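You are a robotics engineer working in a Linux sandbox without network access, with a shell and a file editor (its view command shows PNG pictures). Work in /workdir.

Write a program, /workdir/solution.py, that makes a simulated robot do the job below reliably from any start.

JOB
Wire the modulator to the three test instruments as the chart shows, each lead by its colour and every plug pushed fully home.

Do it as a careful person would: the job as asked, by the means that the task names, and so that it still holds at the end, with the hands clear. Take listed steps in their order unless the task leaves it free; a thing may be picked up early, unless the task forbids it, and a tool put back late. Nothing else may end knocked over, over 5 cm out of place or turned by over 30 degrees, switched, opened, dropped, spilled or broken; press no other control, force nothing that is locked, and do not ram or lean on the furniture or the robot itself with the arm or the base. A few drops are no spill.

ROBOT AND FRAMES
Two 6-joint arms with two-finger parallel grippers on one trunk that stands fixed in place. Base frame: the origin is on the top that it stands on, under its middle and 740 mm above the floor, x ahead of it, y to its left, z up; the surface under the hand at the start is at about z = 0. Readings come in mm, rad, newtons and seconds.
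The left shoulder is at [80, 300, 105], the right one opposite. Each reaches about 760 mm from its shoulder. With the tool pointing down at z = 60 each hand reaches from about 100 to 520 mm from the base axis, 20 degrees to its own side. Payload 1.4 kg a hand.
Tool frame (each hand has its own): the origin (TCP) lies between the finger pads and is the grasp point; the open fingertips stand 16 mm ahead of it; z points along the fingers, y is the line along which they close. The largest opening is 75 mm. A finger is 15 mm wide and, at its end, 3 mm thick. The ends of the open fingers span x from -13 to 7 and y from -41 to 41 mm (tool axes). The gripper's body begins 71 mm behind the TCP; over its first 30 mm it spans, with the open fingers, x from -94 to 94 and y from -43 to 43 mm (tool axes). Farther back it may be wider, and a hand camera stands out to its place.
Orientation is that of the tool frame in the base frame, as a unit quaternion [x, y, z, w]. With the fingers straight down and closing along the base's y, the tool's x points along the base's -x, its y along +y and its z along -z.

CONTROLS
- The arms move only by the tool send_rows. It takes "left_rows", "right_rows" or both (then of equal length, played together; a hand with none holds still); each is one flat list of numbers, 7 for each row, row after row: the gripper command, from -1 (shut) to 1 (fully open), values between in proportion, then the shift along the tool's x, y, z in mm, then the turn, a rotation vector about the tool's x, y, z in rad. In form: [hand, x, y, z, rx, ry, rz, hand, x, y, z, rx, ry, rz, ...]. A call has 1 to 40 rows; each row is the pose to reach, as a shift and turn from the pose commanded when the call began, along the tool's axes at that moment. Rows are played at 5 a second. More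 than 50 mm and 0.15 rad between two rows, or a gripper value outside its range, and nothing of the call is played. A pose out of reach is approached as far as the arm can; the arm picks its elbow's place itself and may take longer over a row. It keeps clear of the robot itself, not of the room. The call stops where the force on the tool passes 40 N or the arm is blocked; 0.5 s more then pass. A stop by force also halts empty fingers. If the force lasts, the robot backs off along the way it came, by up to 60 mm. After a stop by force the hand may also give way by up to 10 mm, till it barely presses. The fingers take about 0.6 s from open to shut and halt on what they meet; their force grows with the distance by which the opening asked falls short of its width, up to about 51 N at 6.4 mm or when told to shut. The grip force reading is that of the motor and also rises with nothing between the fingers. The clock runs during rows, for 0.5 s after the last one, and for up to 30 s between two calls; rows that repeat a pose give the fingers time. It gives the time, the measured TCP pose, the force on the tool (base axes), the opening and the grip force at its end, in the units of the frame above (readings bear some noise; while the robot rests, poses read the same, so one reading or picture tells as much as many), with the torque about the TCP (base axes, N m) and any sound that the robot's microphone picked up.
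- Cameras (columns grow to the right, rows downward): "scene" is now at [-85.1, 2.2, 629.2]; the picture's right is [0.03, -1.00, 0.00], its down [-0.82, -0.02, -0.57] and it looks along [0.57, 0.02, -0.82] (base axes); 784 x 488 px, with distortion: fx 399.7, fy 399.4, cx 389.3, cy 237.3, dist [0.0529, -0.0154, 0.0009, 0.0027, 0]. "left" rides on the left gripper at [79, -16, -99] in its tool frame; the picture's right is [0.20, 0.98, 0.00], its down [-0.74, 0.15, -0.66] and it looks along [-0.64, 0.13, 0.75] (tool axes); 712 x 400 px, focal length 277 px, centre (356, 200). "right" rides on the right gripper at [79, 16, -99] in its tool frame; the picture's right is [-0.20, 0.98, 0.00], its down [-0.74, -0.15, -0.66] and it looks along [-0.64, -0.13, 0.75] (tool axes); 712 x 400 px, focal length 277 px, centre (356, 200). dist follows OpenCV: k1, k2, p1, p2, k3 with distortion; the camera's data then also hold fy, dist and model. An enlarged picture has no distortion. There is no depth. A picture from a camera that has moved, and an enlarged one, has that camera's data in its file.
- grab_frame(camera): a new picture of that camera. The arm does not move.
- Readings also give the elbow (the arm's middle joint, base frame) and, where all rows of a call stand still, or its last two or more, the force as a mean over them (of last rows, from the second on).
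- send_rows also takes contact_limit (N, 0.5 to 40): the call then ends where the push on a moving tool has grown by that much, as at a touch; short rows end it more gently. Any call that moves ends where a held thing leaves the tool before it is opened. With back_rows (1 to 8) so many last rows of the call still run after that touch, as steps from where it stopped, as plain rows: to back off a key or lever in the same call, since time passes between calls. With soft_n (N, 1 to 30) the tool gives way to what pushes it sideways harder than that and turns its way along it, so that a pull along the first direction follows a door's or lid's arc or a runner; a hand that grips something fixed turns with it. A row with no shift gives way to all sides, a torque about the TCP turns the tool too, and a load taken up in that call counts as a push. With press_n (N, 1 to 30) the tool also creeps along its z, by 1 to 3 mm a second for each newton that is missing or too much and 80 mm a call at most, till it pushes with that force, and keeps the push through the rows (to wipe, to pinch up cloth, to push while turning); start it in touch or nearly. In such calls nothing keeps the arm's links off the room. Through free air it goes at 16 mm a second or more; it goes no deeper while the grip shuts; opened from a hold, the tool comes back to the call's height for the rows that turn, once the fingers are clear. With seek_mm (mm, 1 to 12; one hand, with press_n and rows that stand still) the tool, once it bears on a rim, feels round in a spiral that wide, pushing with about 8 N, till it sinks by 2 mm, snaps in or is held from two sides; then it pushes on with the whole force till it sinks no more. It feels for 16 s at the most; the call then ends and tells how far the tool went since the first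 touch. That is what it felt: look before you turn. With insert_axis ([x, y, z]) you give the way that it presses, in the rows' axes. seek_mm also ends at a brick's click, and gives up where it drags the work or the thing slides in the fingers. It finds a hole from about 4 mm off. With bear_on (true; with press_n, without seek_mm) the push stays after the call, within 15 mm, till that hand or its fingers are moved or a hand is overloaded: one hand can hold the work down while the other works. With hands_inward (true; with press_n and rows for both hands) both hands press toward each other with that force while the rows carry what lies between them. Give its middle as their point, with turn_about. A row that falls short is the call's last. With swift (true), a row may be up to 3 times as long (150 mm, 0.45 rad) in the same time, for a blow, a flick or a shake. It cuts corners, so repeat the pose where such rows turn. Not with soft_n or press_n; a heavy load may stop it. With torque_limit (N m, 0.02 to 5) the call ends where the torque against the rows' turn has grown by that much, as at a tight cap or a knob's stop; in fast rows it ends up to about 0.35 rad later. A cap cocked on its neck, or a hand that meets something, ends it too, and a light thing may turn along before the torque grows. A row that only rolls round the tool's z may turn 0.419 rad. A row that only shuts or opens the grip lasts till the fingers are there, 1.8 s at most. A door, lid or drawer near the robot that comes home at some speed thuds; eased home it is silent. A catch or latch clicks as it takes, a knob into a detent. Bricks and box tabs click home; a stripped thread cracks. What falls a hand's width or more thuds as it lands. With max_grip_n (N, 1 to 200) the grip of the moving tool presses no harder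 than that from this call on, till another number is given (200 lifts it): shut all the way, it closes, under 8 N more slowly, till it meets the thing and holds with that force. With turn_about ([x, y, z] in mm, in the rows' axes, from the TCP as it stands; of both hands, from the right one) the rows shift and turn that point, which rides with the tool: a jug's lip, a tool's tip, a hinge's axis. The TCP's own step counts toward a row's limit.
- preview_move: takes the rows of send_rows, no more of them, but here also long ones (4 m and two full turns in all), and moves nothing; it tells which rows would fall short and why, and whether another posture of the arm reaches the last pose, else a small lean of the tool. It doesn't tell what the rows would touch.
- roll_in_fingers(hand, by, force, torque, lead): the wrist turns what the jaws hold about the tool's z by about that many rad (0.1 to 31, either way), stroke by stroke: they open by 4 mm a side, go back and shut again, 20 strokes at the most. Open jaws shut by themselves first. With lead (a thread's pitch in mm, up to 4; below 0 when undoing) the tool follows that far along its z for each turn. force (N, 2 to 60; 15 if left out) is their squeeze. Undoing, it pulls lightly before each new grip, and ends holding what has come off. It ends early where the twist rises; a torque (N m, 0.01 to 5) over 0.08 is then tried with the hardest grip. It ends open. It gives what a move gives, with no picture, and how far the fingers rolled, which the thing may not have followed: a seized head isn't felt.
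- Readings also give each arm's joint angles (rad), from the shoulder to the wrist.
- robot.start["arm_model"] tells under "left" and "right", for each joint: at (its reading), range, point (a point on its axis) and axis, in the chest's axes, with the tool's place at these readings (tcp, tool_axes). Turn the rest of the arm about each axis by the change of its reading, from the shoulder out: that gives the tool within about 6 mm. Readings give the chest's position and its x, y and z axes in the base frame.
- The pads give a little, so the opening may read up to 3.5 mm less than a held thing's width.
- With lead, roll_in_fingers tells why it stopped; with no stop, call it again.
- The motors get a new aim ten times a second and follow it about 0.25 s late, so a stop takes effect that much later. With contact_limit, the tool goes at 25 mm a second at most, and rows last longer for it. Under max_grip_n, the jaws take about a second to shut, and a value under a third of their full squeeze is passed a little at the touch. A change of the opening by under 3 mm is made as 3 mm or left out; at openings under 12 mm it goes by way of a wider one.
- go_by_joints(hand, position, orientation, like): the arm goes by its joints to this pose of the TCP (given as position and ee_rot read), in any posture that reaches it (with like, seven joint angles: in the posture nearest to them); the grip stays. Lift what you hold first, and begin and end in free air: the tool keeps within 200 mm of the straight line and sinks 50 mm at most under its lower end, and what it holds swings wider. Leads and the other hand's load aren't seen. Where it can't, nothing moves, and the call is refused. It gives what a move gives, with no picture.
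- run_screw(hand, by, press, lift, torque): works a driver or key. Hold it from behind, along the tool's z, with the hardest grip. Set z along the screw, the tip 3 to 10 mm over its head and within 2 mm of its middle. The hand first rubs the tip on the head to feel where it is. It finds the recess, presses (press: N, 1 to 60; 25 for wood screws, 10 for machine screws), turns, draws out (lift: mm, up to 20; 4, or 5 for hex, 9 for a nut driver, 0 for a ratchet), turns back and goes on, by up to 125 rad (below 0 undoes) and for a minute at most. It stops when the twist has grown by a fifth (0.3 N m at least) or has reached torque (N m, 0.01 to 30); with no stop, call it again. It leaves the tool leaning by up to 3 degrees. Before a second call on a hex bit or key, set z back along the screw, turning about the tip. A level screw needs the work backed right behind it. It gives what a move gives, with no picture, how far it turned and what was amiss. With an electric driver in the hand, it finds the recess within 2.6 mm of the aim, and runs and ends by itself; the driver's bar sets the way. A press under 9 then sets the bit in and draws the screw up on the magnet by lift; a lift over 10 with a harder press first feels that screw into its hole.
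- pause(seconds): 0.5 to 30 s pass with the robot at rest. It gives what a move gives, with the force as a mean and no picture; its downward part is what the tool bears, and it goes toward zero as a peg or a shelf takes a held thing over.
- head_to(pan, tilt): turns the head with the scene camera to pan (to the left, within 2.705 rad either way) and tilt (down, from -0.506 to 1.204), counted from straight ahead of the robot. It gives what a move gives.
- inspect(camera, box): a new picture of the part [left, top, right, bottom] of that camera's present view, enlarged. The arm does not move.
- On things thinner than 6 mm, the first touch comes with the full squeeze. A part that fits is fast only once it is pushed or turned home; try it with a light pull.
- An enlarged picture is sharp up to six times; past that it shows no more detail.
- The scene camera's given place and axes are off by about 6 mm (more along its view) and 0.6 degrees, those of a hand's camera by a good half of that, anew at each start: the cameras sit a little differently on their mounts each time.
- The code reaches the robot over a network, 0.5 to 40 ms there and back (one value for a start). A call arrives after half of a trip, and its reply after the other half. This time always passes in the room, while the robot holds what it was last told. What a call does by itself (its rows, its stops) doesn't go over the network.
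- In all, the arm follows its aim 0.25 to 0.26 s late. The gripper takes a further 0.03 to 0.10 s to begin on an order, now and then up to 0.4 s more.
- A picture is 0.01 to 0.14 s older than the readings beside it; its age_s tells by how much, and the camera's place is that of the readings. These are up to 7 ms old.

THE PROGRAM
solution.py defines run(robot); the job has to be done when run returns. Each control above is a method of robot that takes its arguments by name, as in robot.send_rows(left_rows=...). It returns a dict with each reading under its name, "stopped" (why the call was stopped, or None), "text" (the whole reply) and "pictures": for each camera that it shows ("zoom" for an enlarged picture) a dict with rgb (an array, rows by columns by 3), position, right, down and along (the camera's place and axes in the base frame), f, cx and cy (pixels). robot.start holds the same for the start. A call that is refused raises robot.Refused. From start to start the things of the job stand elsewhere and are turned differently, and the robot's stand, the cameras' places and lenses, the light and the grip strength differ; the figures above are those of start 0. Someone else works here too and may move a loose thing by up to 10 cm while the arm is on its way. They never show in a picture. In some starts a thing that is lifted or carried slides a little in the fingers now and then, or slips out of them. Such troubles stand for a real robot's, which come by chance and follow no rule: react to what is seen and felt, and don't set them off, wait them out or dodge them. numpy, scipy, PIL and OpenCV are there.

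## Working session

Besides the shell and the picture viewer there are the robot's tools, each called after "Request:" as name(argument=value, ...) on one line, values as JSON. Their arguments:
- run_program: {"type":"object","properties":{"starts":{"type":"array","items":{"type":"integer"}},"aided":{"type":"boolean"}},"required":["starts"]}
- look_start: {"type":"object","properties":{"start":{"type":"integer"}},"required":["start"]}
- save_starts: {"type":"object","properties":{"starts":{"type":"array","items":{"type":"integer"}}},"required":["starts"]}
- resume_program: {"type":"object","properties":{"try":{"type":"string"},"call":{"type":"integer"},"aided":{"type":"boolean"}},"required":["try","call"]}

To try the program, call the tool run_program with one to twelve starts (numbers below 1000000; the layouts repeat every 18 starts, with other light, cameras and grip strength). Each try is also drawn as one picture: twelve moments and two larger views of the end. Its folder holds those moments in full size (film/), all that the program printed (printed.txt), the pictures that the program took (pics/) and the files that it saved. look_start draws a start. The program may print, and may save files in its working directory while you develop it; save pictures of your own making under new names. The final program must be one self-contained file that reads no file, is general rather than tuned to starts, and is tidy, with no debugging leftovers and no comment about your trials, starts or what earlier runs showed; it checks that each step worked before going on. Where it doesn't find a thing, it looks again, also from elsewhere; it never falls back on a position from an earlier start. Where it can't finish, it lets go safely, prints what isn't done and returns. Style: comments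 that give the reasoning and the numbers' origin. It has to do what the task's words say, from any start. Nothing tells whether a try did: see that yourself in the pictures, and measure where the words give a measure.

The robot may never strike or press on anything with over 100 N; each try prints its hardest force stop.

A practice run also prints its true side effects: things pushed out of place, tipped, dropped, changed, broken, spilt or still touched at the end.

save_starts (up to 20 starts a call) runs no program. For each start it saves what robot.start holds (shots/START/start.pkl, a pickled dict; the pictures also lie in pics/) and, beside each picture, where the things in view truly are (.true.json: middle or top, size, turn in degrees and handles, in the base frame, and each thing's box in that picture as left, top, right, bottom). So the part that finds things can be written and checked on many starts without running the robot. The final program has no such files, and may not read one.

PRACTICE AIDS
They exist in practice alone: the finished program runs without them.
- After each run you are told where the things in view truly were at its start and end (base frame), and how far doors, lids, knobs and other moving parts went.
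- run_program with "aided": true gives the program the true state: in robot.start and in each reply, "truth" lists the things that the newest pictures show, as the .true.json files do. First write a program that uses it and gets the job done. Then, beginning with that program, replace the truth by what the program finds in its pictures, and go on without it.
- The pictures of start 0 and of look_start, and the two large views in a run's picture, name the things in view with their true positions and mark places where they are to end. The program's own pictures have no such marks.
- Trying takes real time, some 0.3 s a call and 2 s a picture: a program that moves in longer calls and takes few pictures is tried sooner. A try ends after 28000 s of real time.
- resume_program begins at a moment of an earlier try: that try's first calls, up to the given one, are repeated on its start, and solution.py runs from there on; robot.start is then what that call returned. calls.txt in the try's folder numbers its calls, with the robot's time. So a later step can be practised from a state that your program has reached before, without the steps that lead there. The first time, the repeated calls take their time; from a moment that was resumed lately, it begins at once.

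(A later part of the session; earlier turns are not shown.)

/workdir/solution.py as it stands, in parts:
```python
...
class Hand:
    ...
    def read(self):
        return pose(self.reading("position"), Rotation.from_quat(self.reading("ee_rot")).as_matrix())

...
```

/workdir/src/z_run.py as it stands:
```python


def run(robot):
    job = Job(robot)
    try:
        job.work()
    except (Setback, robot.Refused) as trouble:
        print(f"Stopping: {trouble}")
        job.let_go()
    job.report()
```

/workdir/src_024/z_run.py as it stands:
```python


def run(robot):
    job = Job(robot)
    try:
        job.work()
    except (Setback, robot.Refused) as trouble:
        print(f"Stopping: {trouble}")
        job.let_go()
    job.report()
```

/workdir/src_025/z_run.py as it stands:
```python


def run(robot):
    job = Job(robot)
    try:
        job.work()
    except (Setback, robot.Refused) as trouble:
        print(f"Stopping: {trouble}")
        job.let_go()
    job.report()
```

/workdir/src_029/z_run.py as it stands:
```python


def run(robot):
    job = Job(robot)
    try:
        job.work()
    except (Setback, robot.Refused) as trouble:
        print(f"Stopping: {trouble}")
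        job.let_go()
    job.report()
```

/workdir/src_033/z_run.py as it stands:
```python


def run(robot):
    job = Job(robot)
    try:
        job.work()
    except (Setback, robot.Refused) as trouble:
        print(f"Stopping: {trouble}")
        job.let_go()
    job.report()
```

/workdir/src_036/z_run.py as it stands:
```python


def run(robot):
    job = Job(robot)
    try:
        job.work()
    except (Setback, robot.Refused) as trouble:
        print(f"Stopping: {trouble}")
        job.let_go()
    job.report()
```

View /workdir/pics/m1.png

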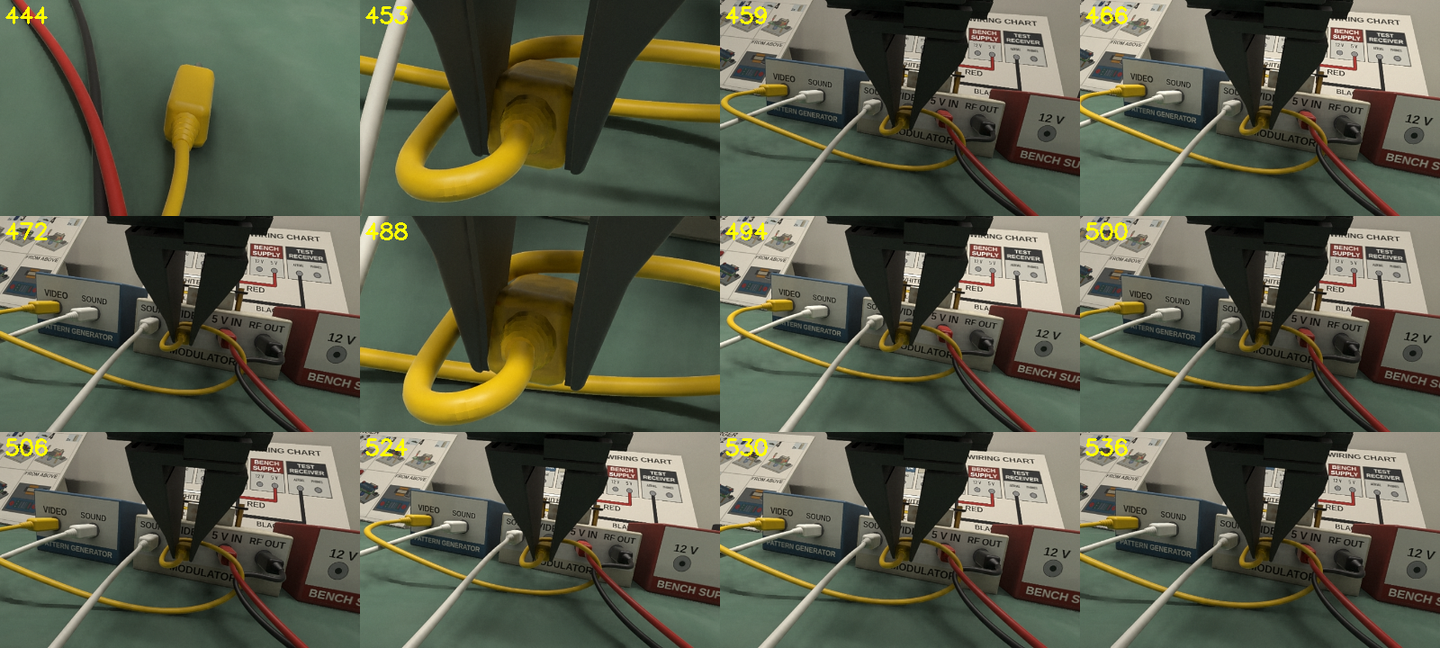

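View /workdir/pics/m.png

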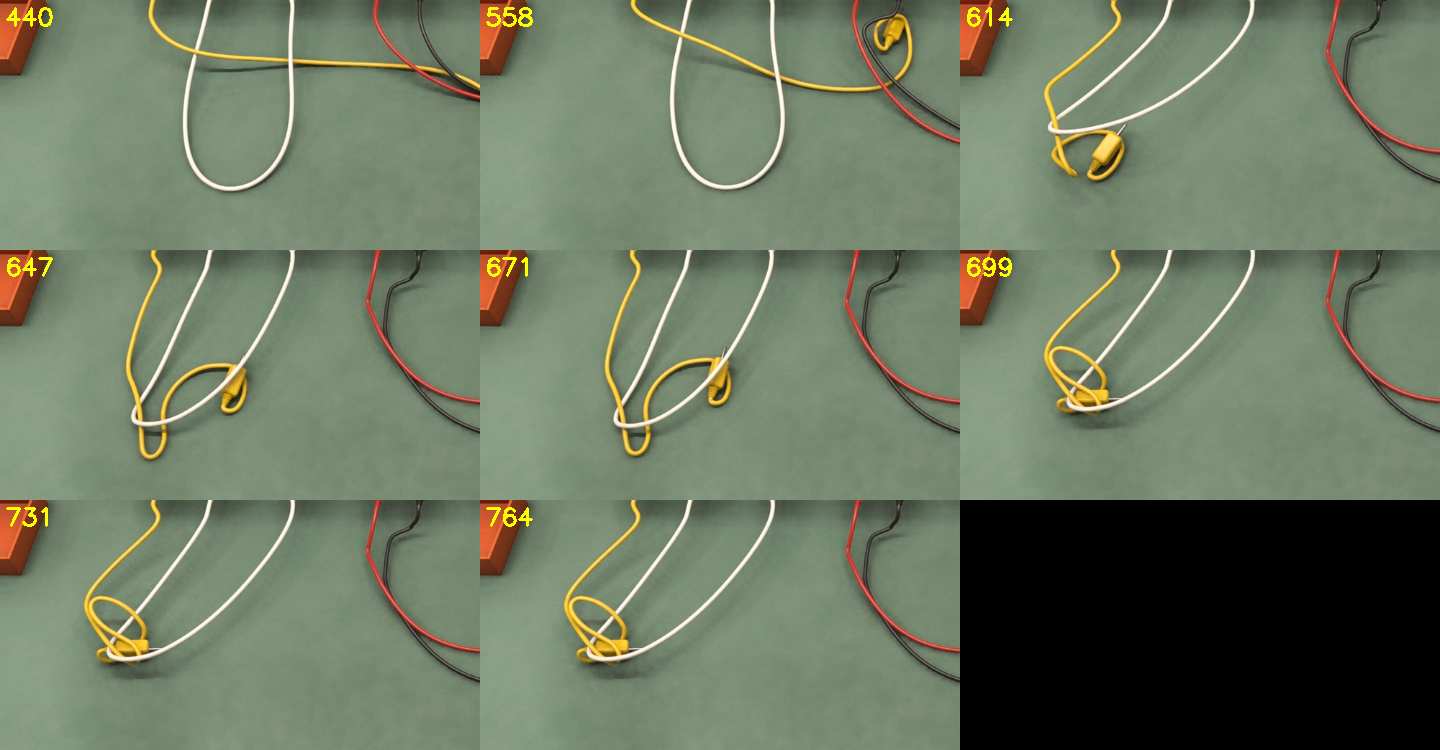

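```bash
cd /workdir && cat src/[a-g]_*.py src/z_run.py | diff - solution.py && echo same_as_src && cat src_036/[a-g]_*.py src_036/z_run.py | diff - solution.py && echo same_as_036; wc -l solution.py src/*.py; ls; python3 -c "import ast;ast.parse(open('solution.py').read());print('ok')"
```

```text
same_as_src
same_as_036
  1703 solution.py
   221 src/a_base.py
   112 src/b_row.py
    87 src/c_plug.py
   276 src/d_arm.py
    99 src/e_insert.py
   223 src/e_survey.py
   675 src/f_job.py
    37 src/x_common.py
    61 src/x_dev.py
    58 src/x_dev2.py
    27 src/x_devtools.py
    52 src/x_exp1.py
    25 src/x_exp2.py
    13 src/x_exp3.py
    22 src/x_exp4.py
    57 src/x_exp5.py
    13 src/x_exp6.py
    40 src/x_exp7.py
    10 src/z_run.py
  3811 total
ba.pkl
ba.py
ba2.py
brief.sh
build.sh
cal.py
dev.py
ed.py
fing.py
kin.py
mont.py
mv.sh
pics
runs
seats.pkl
see.py
shots
sights.pkl
solution.py
src
src_024
src_025
src_029
src_033
src_036
start0
t_all.py
t_ap.py
t_br.py
t_c2.py
t_chk.py
t_cmp.py
t_col.py
t_e.py
t_ex.py
t_f.py
t_find.py
t_find2.py
t_h.py
t_held.py
t_ins.py
t_k.py
t_lib.py
t_mesh.py
t_o.py
t_p2.py
t_p3.py
t_p4.py
t_p5.py
t_p6.py
t_p7.py
t_plan.py
t_plug.py
t_pull.py
t_px.py
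t_px2.py
t_q.py
t_r.py
t_r2.py
t_row.py
t_rows.py
t_s.py
t_s2.py
t_s3.py
t_s4.py
t_s5.py
t_sb.py
t_seat.py
t_seat0.py
t_seat2.py
t_seat3.py
t_seat4.py
t_seat5.py
t_seat6.py
t_seat7.py
t_seat8.py
t_sh.py
t_snap.py
t_sur.py
t_sur2.py
t_top.py
t_tops.py
t_v.py
t_y.py
views.pkl
ok
```

```bash
cd /workdir && sed -n 1,80p solution.py; grep -n "open(\|imwrite\|\.save(\|truth\|pickle" solution.py
```

```text
"""Wire the modulator to the three test instruments as the chart shows.

The head's camera finds the row of instruments, reads the chart and surveys the leads on the mat. One move
is then chosen and made: a plug goes to its socket, or, where it cannot be taken there from how it lies, it
is first laid elsewhere or drawn out by its cord. Since the leads drag each other about, the mat and the
seated plugs are looked at afresh after every move.

The arms are soft and their readings are off by more than a socket is wide, so each hand's camera measures
the plug before and after the grasp, and steers the pin by the instruments' fronts.
"""

from collections import namedtuple
from itertools import islice, product

import cv2
import numpy as np
from scipy.ndimage import gaussian_filter1d, map_coordinates, median_filter
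from scipy.spatial.transform import Rotation

# ---------------------------------------------------------------- poses (4 x 4, mm)

def turn(rotvec):
    return cv2.Rodrigues(np.asarray(rotvec, float))[0]


def rotvec(R):
    return Rotation.from_matrix(R).as_rotvec()


def pose(p=(0, 0, 0), R=np.eye(3)):
    T = np.eye(4)
    T[:3, :3], T[:3, 3] = R, p
    return T


def flat_pose(x, y, z, yaw=0.0):
    return pose((x, y, z), turn((0, 0, yaw)))


def inv(T):
    return pose(-T[:3, :3].T @ T[:3, 3], T[:3, :3].T)


def apply(T, P):
    return np.asarray(P, float) @ T[:3, :3].T + T[:3, 3]


def shifted(T, d):
    return pose(d) @ T


def heading(T):
    return np.arctan2(T[1, 0], T[0, 0])


def gap(A, B):
    """Distance and angle between two poses."""
    return np.linalg.norm(A[:3, 3] - B[:3, 3]), np.linalg.norm(rotvec(A[:3, :3].T @ B[:3, :3]))


def between(A, B, s):
    w = rotvec(A[:3, :3].T @ B[:3, :3])
    return pose(A[:3, 3] + s * (B[:3, 3] - A[:3, 3]), A[:3, :3] @ turn(s * w))


def unit(v):
    return v / (np.linalg.norm(v, axis=-1, keepdims=True) + 1e-12)


def grid(*ranges):
    return np.array(list(product(*ranges)), float)


def leaning(lean):
    """Tool axes with the fingers leaning forward (+x) by this angle from straight down."""
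    return turn((0, -lean, 0)) @ np.diag([-1.0, 1.0, -1.0])


# ---------------------------------------------------------------- pictures
```

Request:
run_program(starts=[228,229,230,231,232,233,234,235,236,237,238,239])

```text
start 228: the program ran to its end; ended at 676 s after 702 calls; force stops 0; side effects: none; picture: runs/037_start228/film.png
truly, at the start (base frame, mm): yellow lead middle [263.0, -165.0, 3.0]; yellow plug middle [301.0, 67.0, 7.0], turned -25.0 degrees; yellow plug middle [262.0, -400.0, 7.0], turned -165.0 degrees; white lead middle [142.0, -189.0, 3.0]; white plug middle [112.0, 44.0, 7.0], turned -8.0 degrees; red lead middle [208.0, -2.0, 3.0]; red plug middle [178.0, 229.0, 7.0], turned -7.0 degrees; red plug middle [285.0, -221.0, 7.0], turned -142.0 degrees; black lead middle [133.0, -36.0, 3.0]; black plug middle [126.0, 196.0, 7.0], turned -14.0 degrees; black plug middle [177.0, -264.0, 7.0], turned -154.0 degrees; reject tray middle [295.0, 365.0, 14.0], turned -90.0 degrees; wiring chart middle [545.0, -94.0, 133.0], turned -90.0 degrees; red thumb nut middle [228.0, 492.0, 110.0], turned -90.0 degrees; spacer sleeve middle [228.0, 492.0, 85.0], turned -90.0 degrees; charger leaflet middle [534.0, 550.0, 133.0], turned -90.0 degrees
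truly, at the end (base frame, mm): yellow lead middle [219.0, 103.0, 23.0]; yellow plug middle [338.0, 3.0, 40.0], turned -90.0 degrees; yellow plug middle [338.0, 182.0, 40.0], turned -90.0 degrees; white lead middle [229.0, 59.0, 21.0]; white plug middle [338.0, 45.0, 40.0], turned -90.0 degrees; white plug middle [338.0, 126.0, 40.0], turned -90.0 degrees; red lead middle [217.0, -122.0, 19.0]; red plug middle [336.0, -39.0, 40.0], turned -90.0 degrees; red plug middle [336.0, -203.0, 40.0], turned -90.0 degrees; black lead middle [220.0, -186.0, 21.0]; black plug middle [336.0, -81.0, 40.0], turned -90.0 degrees; black plug middle [336.0, -284.0, 41.0], turned -90.0 degrees; red thumb nut middle [228.0, 492.0, 110.0], turned -90.0 degrees; spacer sleeve middle [228.0, 492.0, 85.0], turned -90.0 degrees; slotted guard middle [228.0, 550.0, 95.0], turned -90.0 degrees; regulator board middle [228.0, 550.0, 79.0], turned -90.0 degrees
The white plug: out of reach
The yellow lead is in.
The white lead is in.
The red lead is in.
The black lead is in.

start 229: the program ran to its end; ended at 576 s after 595 calls; force stops 0; side effects: none; picture: runs/037_start229/film.png
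truly, at the start (base frame, mm): yellow lead middle [364.0, 96.0, 3.0]; yellow plug middle [363.0, 331.0, 7.0], turned -15.0 degrees; yellow plug middle [403.0, -136.0, 7.0], turned -155.0 degrees; white lead middle [198.0, 28.0, 3.0]; white plug middle [223.0, 262.0, 7.0], turned -21.0 degrees; white plug middle [211.0, -207.0, 7.0], turned -162.0 degrees; red lead middle [338.0, 21.0, 3.0]; red plug middle [362.0, 252.0, 7.0], turned -22.0 degrees; red plug middle [351.0, -212.0, 7.0], turned -162.0 degrees; black lead middle [247.0, 124.0, 3.0]; black plug middle [278.0, 355.0, 7.0], turned -23.0 degrees; black plug middle [252.0, -108.0, 7.0], turned -163.0 degrees; reject tray middle [395.0, 465.0, 14.0], turned -90.0 degrees; new capacitor middle [280.0, 500.0, 29.0], turned -90.0 degrees; capacitor holder middle [280.0, 500.0, 6.0], turned -90.0 degrees; red thumb nut middle [328.0, 592.0, 110.0], turned -90.0 degrees
truly, at the end (base frame, mm): yellow lead middle [360.0, 145.0, 16.0]; yellow plug middle [438.0, 282.0, 40.0], turned -90.0 degrees; yellow plug middle [438.0, 103.0, 40.0], turned -90.0 degrees; white lead middle [313.0, 188.0, 19.0]; white plug middle [438.0, 226.0, 40.0], turned -90.0 degrees; white plug middle [438.0, 145.0, 40.0], turned -90.0 degrees; red lead middle [320.0, -3.0, 26.0]; red plug middle [436.0, -103.0, 40.0], turned -90.0 degrees; red plug middle [436.0, 61.0, 40.0], turned -90.0 degrees; black lead middle [325.0, -89.0, 18.0]; black plug middle [436.0, 19.0, 40.0], turned -90.0 degrees; black plug middle [436.0, -184.0, 40.0], turned -90.0 degrees; red thumb nut middle [328.0, 592.0, 110.0], turned -90.0 degrees; new capacitor middle [280.0, 500.0, 29.0], turned -90.0 degrees; spacer sleeve middle [328.0, 592.0, 85.0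], turned -90.0 degrees; capacitor holder middle [280.0, 500.0, 6.0], turned -90.0 degrees
The yellow lead is in.
The white lead is in.
The red lead is in.
The black lead is in.

start 230: the program ran to its end; ended at 612 s after 620 calls; force stops 1, the hardest at 46 N; side effects: none; picture: runs/037_start230/film.png
truly, at the start (base frame, mm): yellow lead middle [380.0, -104.0, 4.0]; yellow plug middle [432.0, 125.0, 7.0], turned -28.0 degrees; yellow plug middle [382.0, -337.0, 7.0], turned -164.0 degrees; white lead middle [345.0, 29.0, 3.0]; white plug middle [353.0, 264.0, 7.0], turned -17.0 degrees; white plug middle [376.0, -204.0, 7.0], turned -157.0 degrees; red lead middle [394.0, -41.0, 3.0]; red plug middle [407.0, 191.0, 7.0], turned -20.0 degrees; red plug middle [417.0, -273.0, 7.0], turned -159.0 degrees; black lead middle [216.0, 67.0, 3.0]; black plug middle [211.0, 300.0, 7.0], turned -14.0 degrees; black plug middle [257.0, -161.0, 7.0], turned -155.0 degrees; reject tray middle [395.0, 415.0, 14.0], turned -90.0 degrees; capacitor holder middle [280.0, 450.0, 6.0], turned -90.0 degrees; slotted guard middle [328.0, 600.0, 95.0], turned -90.0 degrees; regulator board middle [328.0, 600.0, 79.0], turned -90.0 degrees
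truly, at the end (base frame, mm): yellow lead middle [326.0, 117.0, 25.0]; yellow plug middle [438.0, 53.0, 40.0], turned -91.0 degrees; yellow plug middle [438.0, 232.0, 40.0], turned -90.0 degrees; white lead middle [328.0, 95.0, 18.0]; white plug middle [438.0, 176.0, 40.0], turned -91.0 degrees; white plug middle [438.0, 95.0, 40.0], turned -90.0 degrees; red lead middle [321.0, -59.0, 17.0]; red plug middle [436.0, 12.0, 40.0], turned -92.0 degrees; red plug middle [436.0, -153.0, 40.0], turned -90.0 degrees; black lead middle [321.0, -140.0, 21.0]; black plug middle [436.0, -234.0, 40.0], turned -90.0 degrees; black plug middle [436.0, -31.0, 40.0], turned -90.0 degrees; spacer sleeve middle [328.0, 542.0, 85.0], turned -90.0 degrees; new capacitor middle [280.0, 450.0, 29.0], turned -90.0 degrees; slotted guard middle [328.0, 600.0, 95.0], turned -90.0 degrees; capacitor holder middle [280.0, 450.0, 6.0], turned -90.0 degrees
The red plug: the fingers did not close on it alone
The yellow lead is in.
The white lead is in.
The red lead is in.
The black lead is in.

start 231: the program ran to its end; ended at 600 s after 649 calls; force stops 0; side effects: none; picture: runs/037_start231/film.png
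truly, at the start (base frame, mm): yellow lead middle [262.0, -135.0, 4.0]; yellow plug middle [218.0, 87.0, 7.0], turned -20.0 degrees; yellow plug middle [362.0, -349.0, 7.0], turned -144.0 degrees; white lead middle [152.0, -68.0, 3.0]; white plug middle [182.0, 165.0, 7.0], turned -23.0 degrees; white plug middle [159.0, -303.0, 7.0], turned -163.0 degrees; red lead middle [289.0, -24.0, 4.0]; red plug middle [318.0, 203.0, 7.0], turned -24.0 degrees; red plug middle [290.0, -252.0, 7.0], turned -155.0 degrees; black lead middle [238.0, 19.0, 3.0]; black plug middle [271.0, 247.0, 7.0], turned -11.0 degrees; black plug middle [236.0, -206.0, 7.0], turned -157.0 degrees; reject tray middle [345.0, 415.0, 14.0], turned -90.0 degrees; wiring chart middle [602.0, -47.0, 133.0], turned -90.0 degrees; slotted guard middle [278.0, 600.0, 95.0], turned -90.0 degrees; charger middle [310.0, 600.0, 56.0], turned -90.0 degrees
truly, at the end (base frame, mm): yellow lead middle [307.0, 98.0, 28.0]; yellow plug middle [388.0, 53.0, 40.0], turned -90.0 degrees; yellow plug middle [388.0, 232.0, 40.0], turned -89.0 degrees; white lead middle [265.0, 139.0, 16.0]; white plug middle [388.0, 176.0, 40.0], turned -90.0 degrees; white plug middle [388.0, 95.0, 40.0], turned -90.0 degrees; red lead middle [267.0, -74.0, 18.0]; red plug middle [386.0, 11.0, 40.0], turned -90.0 degrees; red plug middle [386.0, -153.0, 40.0], turned -90.0 degrees; black lead middle [271.0, -135.0, 19.0]; black plug middle [386.0, -31.0, 40.0], turned -90.0 degrees; black plug middle [386.0, -234.0, 40.0], turned -90.0 degrees; red thumb nut middle [278.0, 542.0, 110.0], turned -90.0 degrees; spacer sleeve middle [278.0, 542.0, 85.0], turned -90.0 degrees; new capacitor middle [230.0, 450.0, 29.0], turned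 -90.0 degrees; slotted guard middle [278.0, 600.0, 95.0], turned -90.0 degrees
The yellow lead is in.
The white lead is in.
The red lead is in.
The black lead is in.

start 232: the program ran to its end; ended at 590 s after 603 calls; force stops 0; side effects: none; picture: runs/037_start232/film.png
truly, at the start (base frame, mm): yellow lead middle [271.0, 6.0, 4.0]; yellow plug middle [238.0, 236.0, 8.0], turned -100.0 degrees; yellow plug middle [265.0, -220.0, 8.0], turned -111.0 degrees; white lead middle [235.0, 1.0, 4.0]; white plug middle [310.0, 223.0, 7.0], turned -32.0 degrees; white plug middle [189.0, -229.0, 7.0], turned -176.0 degrees; red lead middle [330.0, -138.0, 3.0]; red plug middle [388.0, 87.0, 7.0], turned -30.0 degrees; red plug middle [308.0, -370.0, 7.0], turned -171.0 degrees; black lead middle [236.0, -77.0, 3.0]; black plug middle [249.0, 145.0, 7.0], turned -35.0 degrees; black plug middle [261.0, -306.0, 7.0], turned -159.0 degrees; reject tray middle [395.0, 365.0, 14.0], turned -90.0 degrees; new capacitor middle [280.0, 400.0, 29.0], turned -90.0 degrees; capacitor holder middle [280.0, 400.0, 6.0], turned -90.0 degrees; spacer sleeve middle [328.0, 492.0, 85.0], turned -90.0 degrees
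truly, at the end (base frame, mm): yellow lead middle [337.0, 56.0, 22.0]; yellow plug middle [438.0, 182.0, 40.0], turned -89.0 degrees; yellow plug middle [438.0, 3.0, 40.0], turned 38.0 degrees; white lead middle [347.0, 34.0, 16.0]; white plug middle [438.0, 126.0, 40.0], turned -90.0 degrees; white plug middle [438.0, 45.0, 40.0], turned -89.0 degrees; red lead middle [317.0, -122.0, 19.0]; red plug middle [436.0, -39.0, 40.0], turned -90.0 degrees; red plug middle [436.0, -203.0, 40.0], turned -90.0 degrees; black lead middle [319.0, -185.0, 19.0]; black plug middle [436.0, -81.0, 40.0], turned -90.0 degrees; black plug middle [436.0, -284.0, 39.0], turned -87.0 degrees; red thumb nut middle [328.0, 492.0, 110.0], turned -90.0 degrees; spacer sleeve middle [328.0, 492.0, 85.0], turned -90.0 degrees; new capacitor middle [280.0, 400.0, 29.0], turned -90.0 degrees; slotted guard middle [328.0, 550.0, 95.0], turned -90.0 degrees
The yellow lead is in.
The white lead is in.
The red lead is in.
The black lead is in.

start 233: the program ran to its end; ended at 489 s after 502 calls; force stops 0; side effects: none; picture: runs/037_start233/film.png
truly, at the start (base frame, mm): yellow lead middle [252.0, 41.0, 3.0]; yellow plug middle [247.0, 276.0, 7.0], turned -13.0 degrees; yellow plug middle [301.0, -190.0, 7.0], turned -157.0 degrees; white lead middle [251.0, 32.0, 4.0]; white plug middle [333.0, 252.0, 7.0], turned -25.0 degrees; white plug middle [224.0, -191.0, 7.0], turned -159.0 degrees; red lead middle [371.0, -55.0, 3.0]; red plug middle [387.0, 177.0, 7.0], turned -19.0 degrees; red plug middle [393.0, -287.0, 7.0], turned -159.0 degrees; black lead middle [227.0, -36.0, 3.0]; black plug middle [216.0, 196.0, 7.0], turned -14.0 degrees; black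 plug middle [280.0, -264.0, 7.0], turned -157.0 degrees; reject tray middle [395.0, 415.0, 14.0], turned -90.0 degrees; slotted guard middle [328.0, 600.0, 95.0], turned -90.0 degrees; regulator board middle [328.0, 600.0, 79.0], turned -90.0 degrees; charger middle [360.0, 600.0, 56.0], turned -90.0 degrees
truly, at the end (base frame, mm): yellow lead middle [320.0, 132.0, 16.0]; yellow plug middle [438.0, 232.0, 40.0], turned -90.0 degrees; yellow plug middle [438.0, 53.0, 40.0], turned -90.0 degrees; white lead middle [313.0, 139.0, 18.0]; white plug middle [438.0, 176.0, 40.0], turned -90.0 degrees; white plug middle [438.0, 95.0, 39.0], turned -90.0 degrees; red lead middle [317.0, -72.0, 19.0]; red plug middle [436.0, 11.0, 40.0], turned -90.0 degrees; red plug middle [436.0, -153.0, 40.0], turned -90.0 degrees; black lead middle [321.0, -136.0, 19.0]; black plug middle [436.0, -31.0, 40.0], turned -90.0 degrees; black plug middle [436.0, -234.0, 40.0], turned -90.0 degrees; red thumb nut middle [328.0, 542.0, 110.0], turned -90.0 degrees; spacer sleeve middle [328.0, 542.0, 85.0], turned -90.0 degrees; new capacitor middle [280.0, 450.0, 29.0], turned -90.0 degrees; slotted guard middle [328.0, 600.0, 95.0], turned -90.0 degrees
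The yellow lead is in.
The white lead is in.
The red lead is in.
The black lead is in.

start 234: the program ran to its end; ended at 602 s after 600 calls; force stops 0; side effects: none; picture: runs/037_start234/film.png
truly, at the start (base frame, mm): yellow lead middle [322.0, -64.0, 3.0]; yellow plug middle [400.0, 158.0, 7.0], turned -34.0 degrees; yellow plug middle [280.0, -293.0, 7.0], turned -172.0 degrees; white lead middle [178.0, 93.0, 3.0]; white plug middle [249.0, 317.0, 7.0], turned -33.0 degrees; white plug middle [145.0, -140.0, 7.0], turned -173.0 degrees; red lead middle [326.0, 89.0, 3.0]; red plug middle [360.0, 318.0, 7.0], turned -22.0 degrees; red plug middle [361.0, -131.0, 7.0], turned -143.0 degrees; black lead middle [290.0, -24.0, 4.0]; black plug middle [280.0, 208.0, 7.0], turned -14.0 degrees; black plug middle [332.0, -255.0, 7.0], turned -159.0 degrees; reject tray middle [395.0, 465.0, 14.0], turned -90.0 degrees; capacitor holder middle [280.0, 500.0, 6.0], turned -90.0 degrees; red thumb nut middle [328.0, 592.0, 110.0], turned -90.0 degrees; spacer sleeve middle [328.0, 592.0, 85.0], turned -90.0 degrees
truly, at the end (base frame, mm): yellow lead middle [341.0, 154.0, 18.0]; yellow plug middle [438.0, 282.0, 40.0], turned -90.0 degrees; yellow plug middle [438.0, 103.0, 40.0], turned -90.0 degrees; white lead middle [314.0, 188.0, 17.0]; white plug middle [438.0, 226.0, 40.0], turned -90.0 degrees; white plug middle [438.0, 145.0, 40.0], turned -90.0 degrees; red lead middle [318.0, -24.0, 25.0]; red plug middle [436.0, -103.0, 40.0], turned -14.0 degrees; red plug middle [436.0, 61.0, 40.0], turned 10.0 degrees; black lead middle [332.0, -55.0, 17.0]; black plug middle [436.0, 19.0, 40.0], turned -90.0 degrees; black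 plug middle [436.0, -184.0, 40.0], turned -90.0 degrees; red thumb nut middle [328.0, 592.0, 110.0], turned -90.0 degrees; new capacitor middle [280.0, 500.0, 29.0], turned -90.0 degrees; spacer sleeve middle [328.0, 592.0, 85.0], turned -90.0 degrees; capacitor holder middle [280.0, 500.0, 6.0], turned -90.0 degrees
The yellow lead is in.
The white lead is in.
The red lead is in.
The black lead is in.

start 235: the program ran to its end; ended at 542 s after 586 calls; force stops 0; side effects: none; picture: runs/037_start235/film.png
truly, at the start (base frame, mm): yellow lead middle [305.0, 103.0, 3.0]; yellow plug middle [332.0, 337.0, 7.0], turned -22.0 degrees; yellow plug middle [317.0, -131.0, 7.0], turned -162.0 degrees; white lead middle [175.0, 120.0, 3.0]; white plug middle [197.0, 354.0, 7.0], turned -21.0 degrees; white plug middle [191.0, -114.0, 7.0], turned -161.0 degrees; red lead middle [345.0, 10.0, 3.0]; red plug middle [361.0, 243.0, 7.0], turned -19.0 degrees; red plug middle [366.0, -221.0, 7.0], turned -159.0 degrees; black lead middle [230.0, 41.0, 3.0]; black plug middle [232.0, 273.0, 7.0], turned -16.0 degrees; black plug middle [265.0, -189.0, 7.0], turned -156.0 degrees; reject tray middle [395.0, 465.0, 14.0], turned -90.0 degrees; capacitor holder middle [280.0, 500.0, 6.0], turned -90.0 degrees; red thumb nut middle [328.0, 592.0, 110.0], turned -90.0 degrees; spacer sleeve middle [328.0, 592.0, 85.0], turned -90.0 degrees
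truly, at the end (base frame, mm): yellow lead middle [318.0, 186.0, 18.0]; yellow plug middle [438.0, 282.0, 40.0], turned -90.0 degrees; yellow plug middle [438.0, 103.0, 40.0], turned -90.0 degrees; white lead middle [313.0, 190.0, 20.0]; white plug middle [438.0, 226.0, 40.0], turned -90.0 degrees; white plug middle [438.0, 145.0, 40.0], turned -90.0 degrees; red lead middle [319.0, -6.0, 25.0]; red plug middle [436.0, -103.0, 40.0], turned -90.0 degrees; red plug middle [436.0, 61.0, 41.0], turned -90.0 degrees; black lead middle [331.0, -101.0, 19.0]; black plug middle [436.0, 19.0, 40.0], turned -90.0 degrees; black plug middle [436.0, -184.0, 40.0], turned -90.0 degrees; red thumb nut middle [328.0, 592.0, 110.0], turned -90.0 degrees; new capacitor middle [280.0, 500.0, 29.0], turned -90.0 degrees; spacer sleeve middle [328.0, 592.0, 85.0], turned -90.0 degrees; capacitor holder middle [280.0, 500.0, 6.0], turned -90.0 degrees
The yellow lead is in.
The white lead is in.
The red lead is in.
The black lead is in.
In doubt: the plug in socket 6 seems to stand out by 1.4 mm.

start 236: the program ran to its end; ended at 688 s after 711 calls; force stops 1, the hardest at 40 N; side effects: none; picture: runs/037_start236/film.png
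truly, at the start (base frame, mm): yellow lead middle [255.0, -18.0, 4.0]; yellow plug middle [275.0, 216.0, 7.0], turned -17.0 degrees; yellow plug middle [276.0, -251.0, 7.0], turned -160.0 degrees; white lead middle [141.0, -33.0, 3.0]; white plug middle [173.0, 200.0, 7.0], turned -23.0 degrees; white plug middle [148.0, -268.0, 7.0], turned -163.0 degrees; red lead middle [309.0, -96.0, 3.0]; red plug middle [305.0, 137.0, 7.0], turned -14.0 degrees; red plug middle [350.0, -325.0, 7.0], turned -155.0 degrees; black lead middle [253.0, 13.0, 3.0]; black plug middle [220.0, 239.0, 7.0], turned -15.0 degrees; black plug middle [334.0, -206.0, 7.0], turned -148.0 degrees; reject tray middle [345.0, 415.0, 14.0], turned -90.0 degrees; red thumb nut middle [278.0, 542.0, 110.0], turned -90.0 degrees; spacer sleeve middle [278.0, 542.0, 85.0], turned -90.0 degrees; slotted guard middle [278.0, 600.0, 95.0], turned -90.0 degrees
truly, at the end (base frame, mm): yellow lead middle [359.0, 77.0, 41.0]; yellow plug middle [388.0, 53.0, 40.0], turned -90.0 degrees; yellow plug middle [388.0, 232.0, 40.0], turned -89.0 degrees; white lead middle [263.0, 138.0, 19.0]; white plug middle [388.0, 176.0, 40.0], turned -90.0 degrees; white plug middle [388.0, 95.0, 40.0], turned -90.0 degrees; red lead middle [266.0, -78.0, 21.0]; red plug middle [383.0, 11.0, 41.0], turned -89.0 degrees; red plug middle [386.0, -153.0, 40.0], turned -90.0 degrees; black lead middle [343.0, -79.0, 37.0]; black plug middle [386.0, -31.0, 39.0], turned -90.0 degrees; black plug middle [386.0, -234.0, 40.0], turned -90.0 degrees; red thumb nut middle [278.0, 542.0, 110.0], turned -90.0 degrees; spacer sleeve middle [278.0, 542.0, 85.0], turned -90.0 degrees; new capacitor middle [230.0, 450.0, 29.0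], turned -90.0 degrees; slotted guard middle [278.0, 600.0, 95.0], turned -90.0 degrees
The yellow lead is in.
The white lead is in.
The red lead is in.
The black lead is in.
In doubt: the plug in socket 6 seems to stand out by 2.0 mm.
In doubt: the plug in socket 5 seems to stand out by 1.4 mm.

start 237: the program ran to its end; ended at 579 s after 589 calls; force stops 0; side effects: none; picture: runs/037_start237/film.png
truly, at the start (base frame, mm): yellow lead middle [386.0, -128.0, 3.0]; yellow plug middle [406.0, 106.0, 7.0], turned -20.0 degrees; yellow plug middle [404.0, -363.0, 7.0], turned -160.0 degrees; white lead middle [348.0, 10.0, 4.0]; white plug middle [325.0, 244.0, 7.0], turned -6.0 degrees; white plug middle [405.0, -219.0, 7.0], turned -152.0 degrees; red lead middle [364.0, -53.0, 4.0]; red plug middle [372.0, 178.0, 7.0], turned -11.0 degrees; red plug middle [394.0, -271.0, 9.0], turned -138.0 degrees; black lead middle [234.0, -63.0, 3.0]; black plug middle [244.0, 169.0, 7.0], turned -18.0 degrees; black plug middle [261.0, -294.0, 7.0], turned -158.0 degrees; reject tray middle [395.0, 365.0, 14.0], turned -90.0 degrees; new capacitor middle [280.0, 400.0, 29.0], turned -90.0 degrees; capacitor holder middle [280.0, 400.0, 6.0], turned -90.0 degrees; spacer sleeve middle [328.0, 492.0, 85.0], turned -90.0 degrees
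truly, at the end (base frame, mm): yellow lead middle [323.0, 82.0, 23.0]; yellow plug middle [438.0, 3.0, 40.0], turned -90.0 degrees; yellow plug middle [438.0, 182.0, 40.0], turned -90.0 degrees; white lead middle [317.0, 79.0, 23.0]; white plug middle [438.0, 126.0, 40.0], turned -91.0 degrees; white plug middle [438.0, 45.0, 40.0], turned -90.0 degrees; red lead middle [317.0, -121.0, 19.0]; red plug middle [436.0, -39.0, 40.0], turned -90.0 degrees; red plug middle [436.0, -203.0, 40.0], turned -90.0 degrees; black lead middle [321.0, -185.0, 18.0]; black plug middle [436.0, -81.0, 40.0], turned -90.0 degrees; black plug middle [436.0, -284.0, 40.0], turned -90.0 degrees; red thumb nut middle [328.0, 492.0, 110.0], turned -90.0 degrees; spacer sleeve middle [328.0, 492.0, 85.0], turned -90.0 degrees; slotted guard middle [328.0, 550.0, 95.0], turned -90.0 degrees; new capacitor middle [280.0, 400.0, 29.0], turned -90.0 degrees
The yellow lead is in.
The white lead is in.
The red lead is in.
The black lead is in.

start 238: the program ran to its end; ended at 499 s after 495 calls; force stops 0; side effects: none; picture: runs/037_start238/film.png
truly, at the start (base frame, mm): yellow lead middle [341.0, 17.0, 3.0]; yellow plug middle [362.0, 251.0, 7.0], turned -21.0 degrees; yellow plug middle [355.0, -217.0, 7.0], turned -161.0 degrees; white lead middle [131.0, 73.0, 3.0]; white plug middle [182.0, 303.0, 7.0], turned -28.0 degrees; white plug middle [118.0, -161.0, 7.0], turned -168.0 degrees; red lead middle [336.0, -119.0, 5.0]; red plug middle [383.0, 109.0, 8.0], turned -107.0 degrees; red plug middle [346.0, -351.0, 7.0], turned -127.0 degrees; black lead middle [238.0, 11.0, 3.0]; black plug middle [286.0, 238.0, 7.0], turned -27.0 degrees;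 black plug middle [225.0, -222.0, 7.0], turned -168.0 degrees; reject tray middle [345.0, 415.0, 14.0], turned -90.0 degrees; red thumb nut middle [278.0, 542.0, 110.0], turned -90.0 degrees; spacer sleeve middle [278.0, 542.0, 85.0], turned -90.0 degrees; slotted guard middle [278.0, 600.0, 95.0], turned -90.0 degrees
truly, at the end (base frame, mm): yellow lead middle [296.0, 99.0, 18.0]; yellow plug middle [388.0, 232.0, 40.0], turned -90.0 degrees; yellow plug middle [388.0, 53.0, 40.0], turned -90.0 degrees; white lead middle [263.0, 141.0, 19.0]; white plug middle [388.0, 176.0, 40.0], turned -90.0 degrees; white plug middle [388.0, 95.0, 40.0], turned -90.0 degrees; red lead middle [270.0, -80.0, 16.0]; red plug middle [386.0, 11.0, 40.0], turned -52.0 degrees; red plug middle [386.0, -153.0, 40.0], turned 98.0 degrees; black lead middle [270.0, -133.0, 20.0]; black plug middle [386.0, -31.0, 40.0], turned -90.0 degrees; black plug middle [386.0, -234.0, 40.0], turned -90.0 degrees; red thumb nut middle [278.0, 542.0, 110.0], turned -90.0 degrees; spacer sleeve middle [278.0, 542.0, 85.0], turned -90.0 degrees; new capacitor middle [230.0, 450.0, 29.0], turned -90.0 degrees; slotted guard middle [278.0, 600.0, 95.0], turned -90.0 degrees
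The yellow lead is in.
The white lead is in.
The red lead is in.
The black lead is in.

start 239: the program ran to its end; ended at 575 s after 604 calls; force stops 0; side effects: none; picture: runs/037_start239/film.png
truly, at the start (base frame, mm): yellow lead middle [286.0, 85.0, 4.0]; yellow plug middle [258.0, 319.0, 7.0], turned -2.0 degrees; yellow plug middle [368.0, -131.0, 7.0], turned -139.0 degrees; white lead middle [159.0, 15.0, 3.0]; white plug middle [190.0, 248.0, 7.0], turned -23.0 degrees; white plug middle [167.0, -220.0, 7.0], turned -163.0 degrees; red lead middle [310.0, 0.0, 3.0]; red plug middle [298.0, 232.0, 7.0], turned -10.0 degrees; red plug middle [357.0, -224.0, 7.0], turned -147.0 degrees; black lead middle [220.0, -17.0, 3.0]; black plug middle [238.0, 215.0, 7.0], turned -20.0 degrees; black plug middle [238.0, -248.0, 7.0], turned -160.0 degrees; reject tray middle [345.0, 415.0, 14.0], turned -90.0 degrees; red thumb nut middle [278.0, 542.0, 110.0], turned -90.0 degrees; spacer sleeve middle [278.0, 542.0, 85.0], turned -90.0 degrees; charger middle [310.0, 600.0, 56.0], turned -90.0 degrees
truly, at the end (base frame, mm): yellow lead middle [269.0, 141.0, 21.0]; yellow plug middle [388.0, 232.0, 40.0], turned -90.0 degrees; yellow plug middle [388.0, 53.0, 40.0], turned -90.0 degrees; white lead middle [265.0, 126.0, 18.0]; white plug middle [388.0, 176.0, 40.0], turned -90.0 degrees; white plug middle [388.0, 95.0, 40.0], turned -90.0 degrees; red lead middle [270.0, -89.0, 19.0]; red plug middle [386.0, 11.0, 40.0], turned -90.0 degrees; red plug middle [386.0, -153.0, 40.0], turned -90.0 degrees; black lead middle [270.0, -134.0, 21.0]; black plug middle [386.0, -31.0, 40.0], turned -90.0 degrees; black plug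 middle [386.0, -234.0, 40.0], turned -90.0 degrees; red thumb nut middle [278.0, 542.0, 110.0], turned -90.0 degrees; spacer sleeve middle [278.0, 542.0, 85.0], turned -90.0 degrees; new capacitor middle [230.0, 450.0, 29.0], turned -90.0 degrees; slotted guard middle [278.0, 600.0, 95.0], turned -90.0 degrees
The white plug: out of reach
The yellow lead is in.
The white lead is in.
The red lead is in.
The black lead is in.
```

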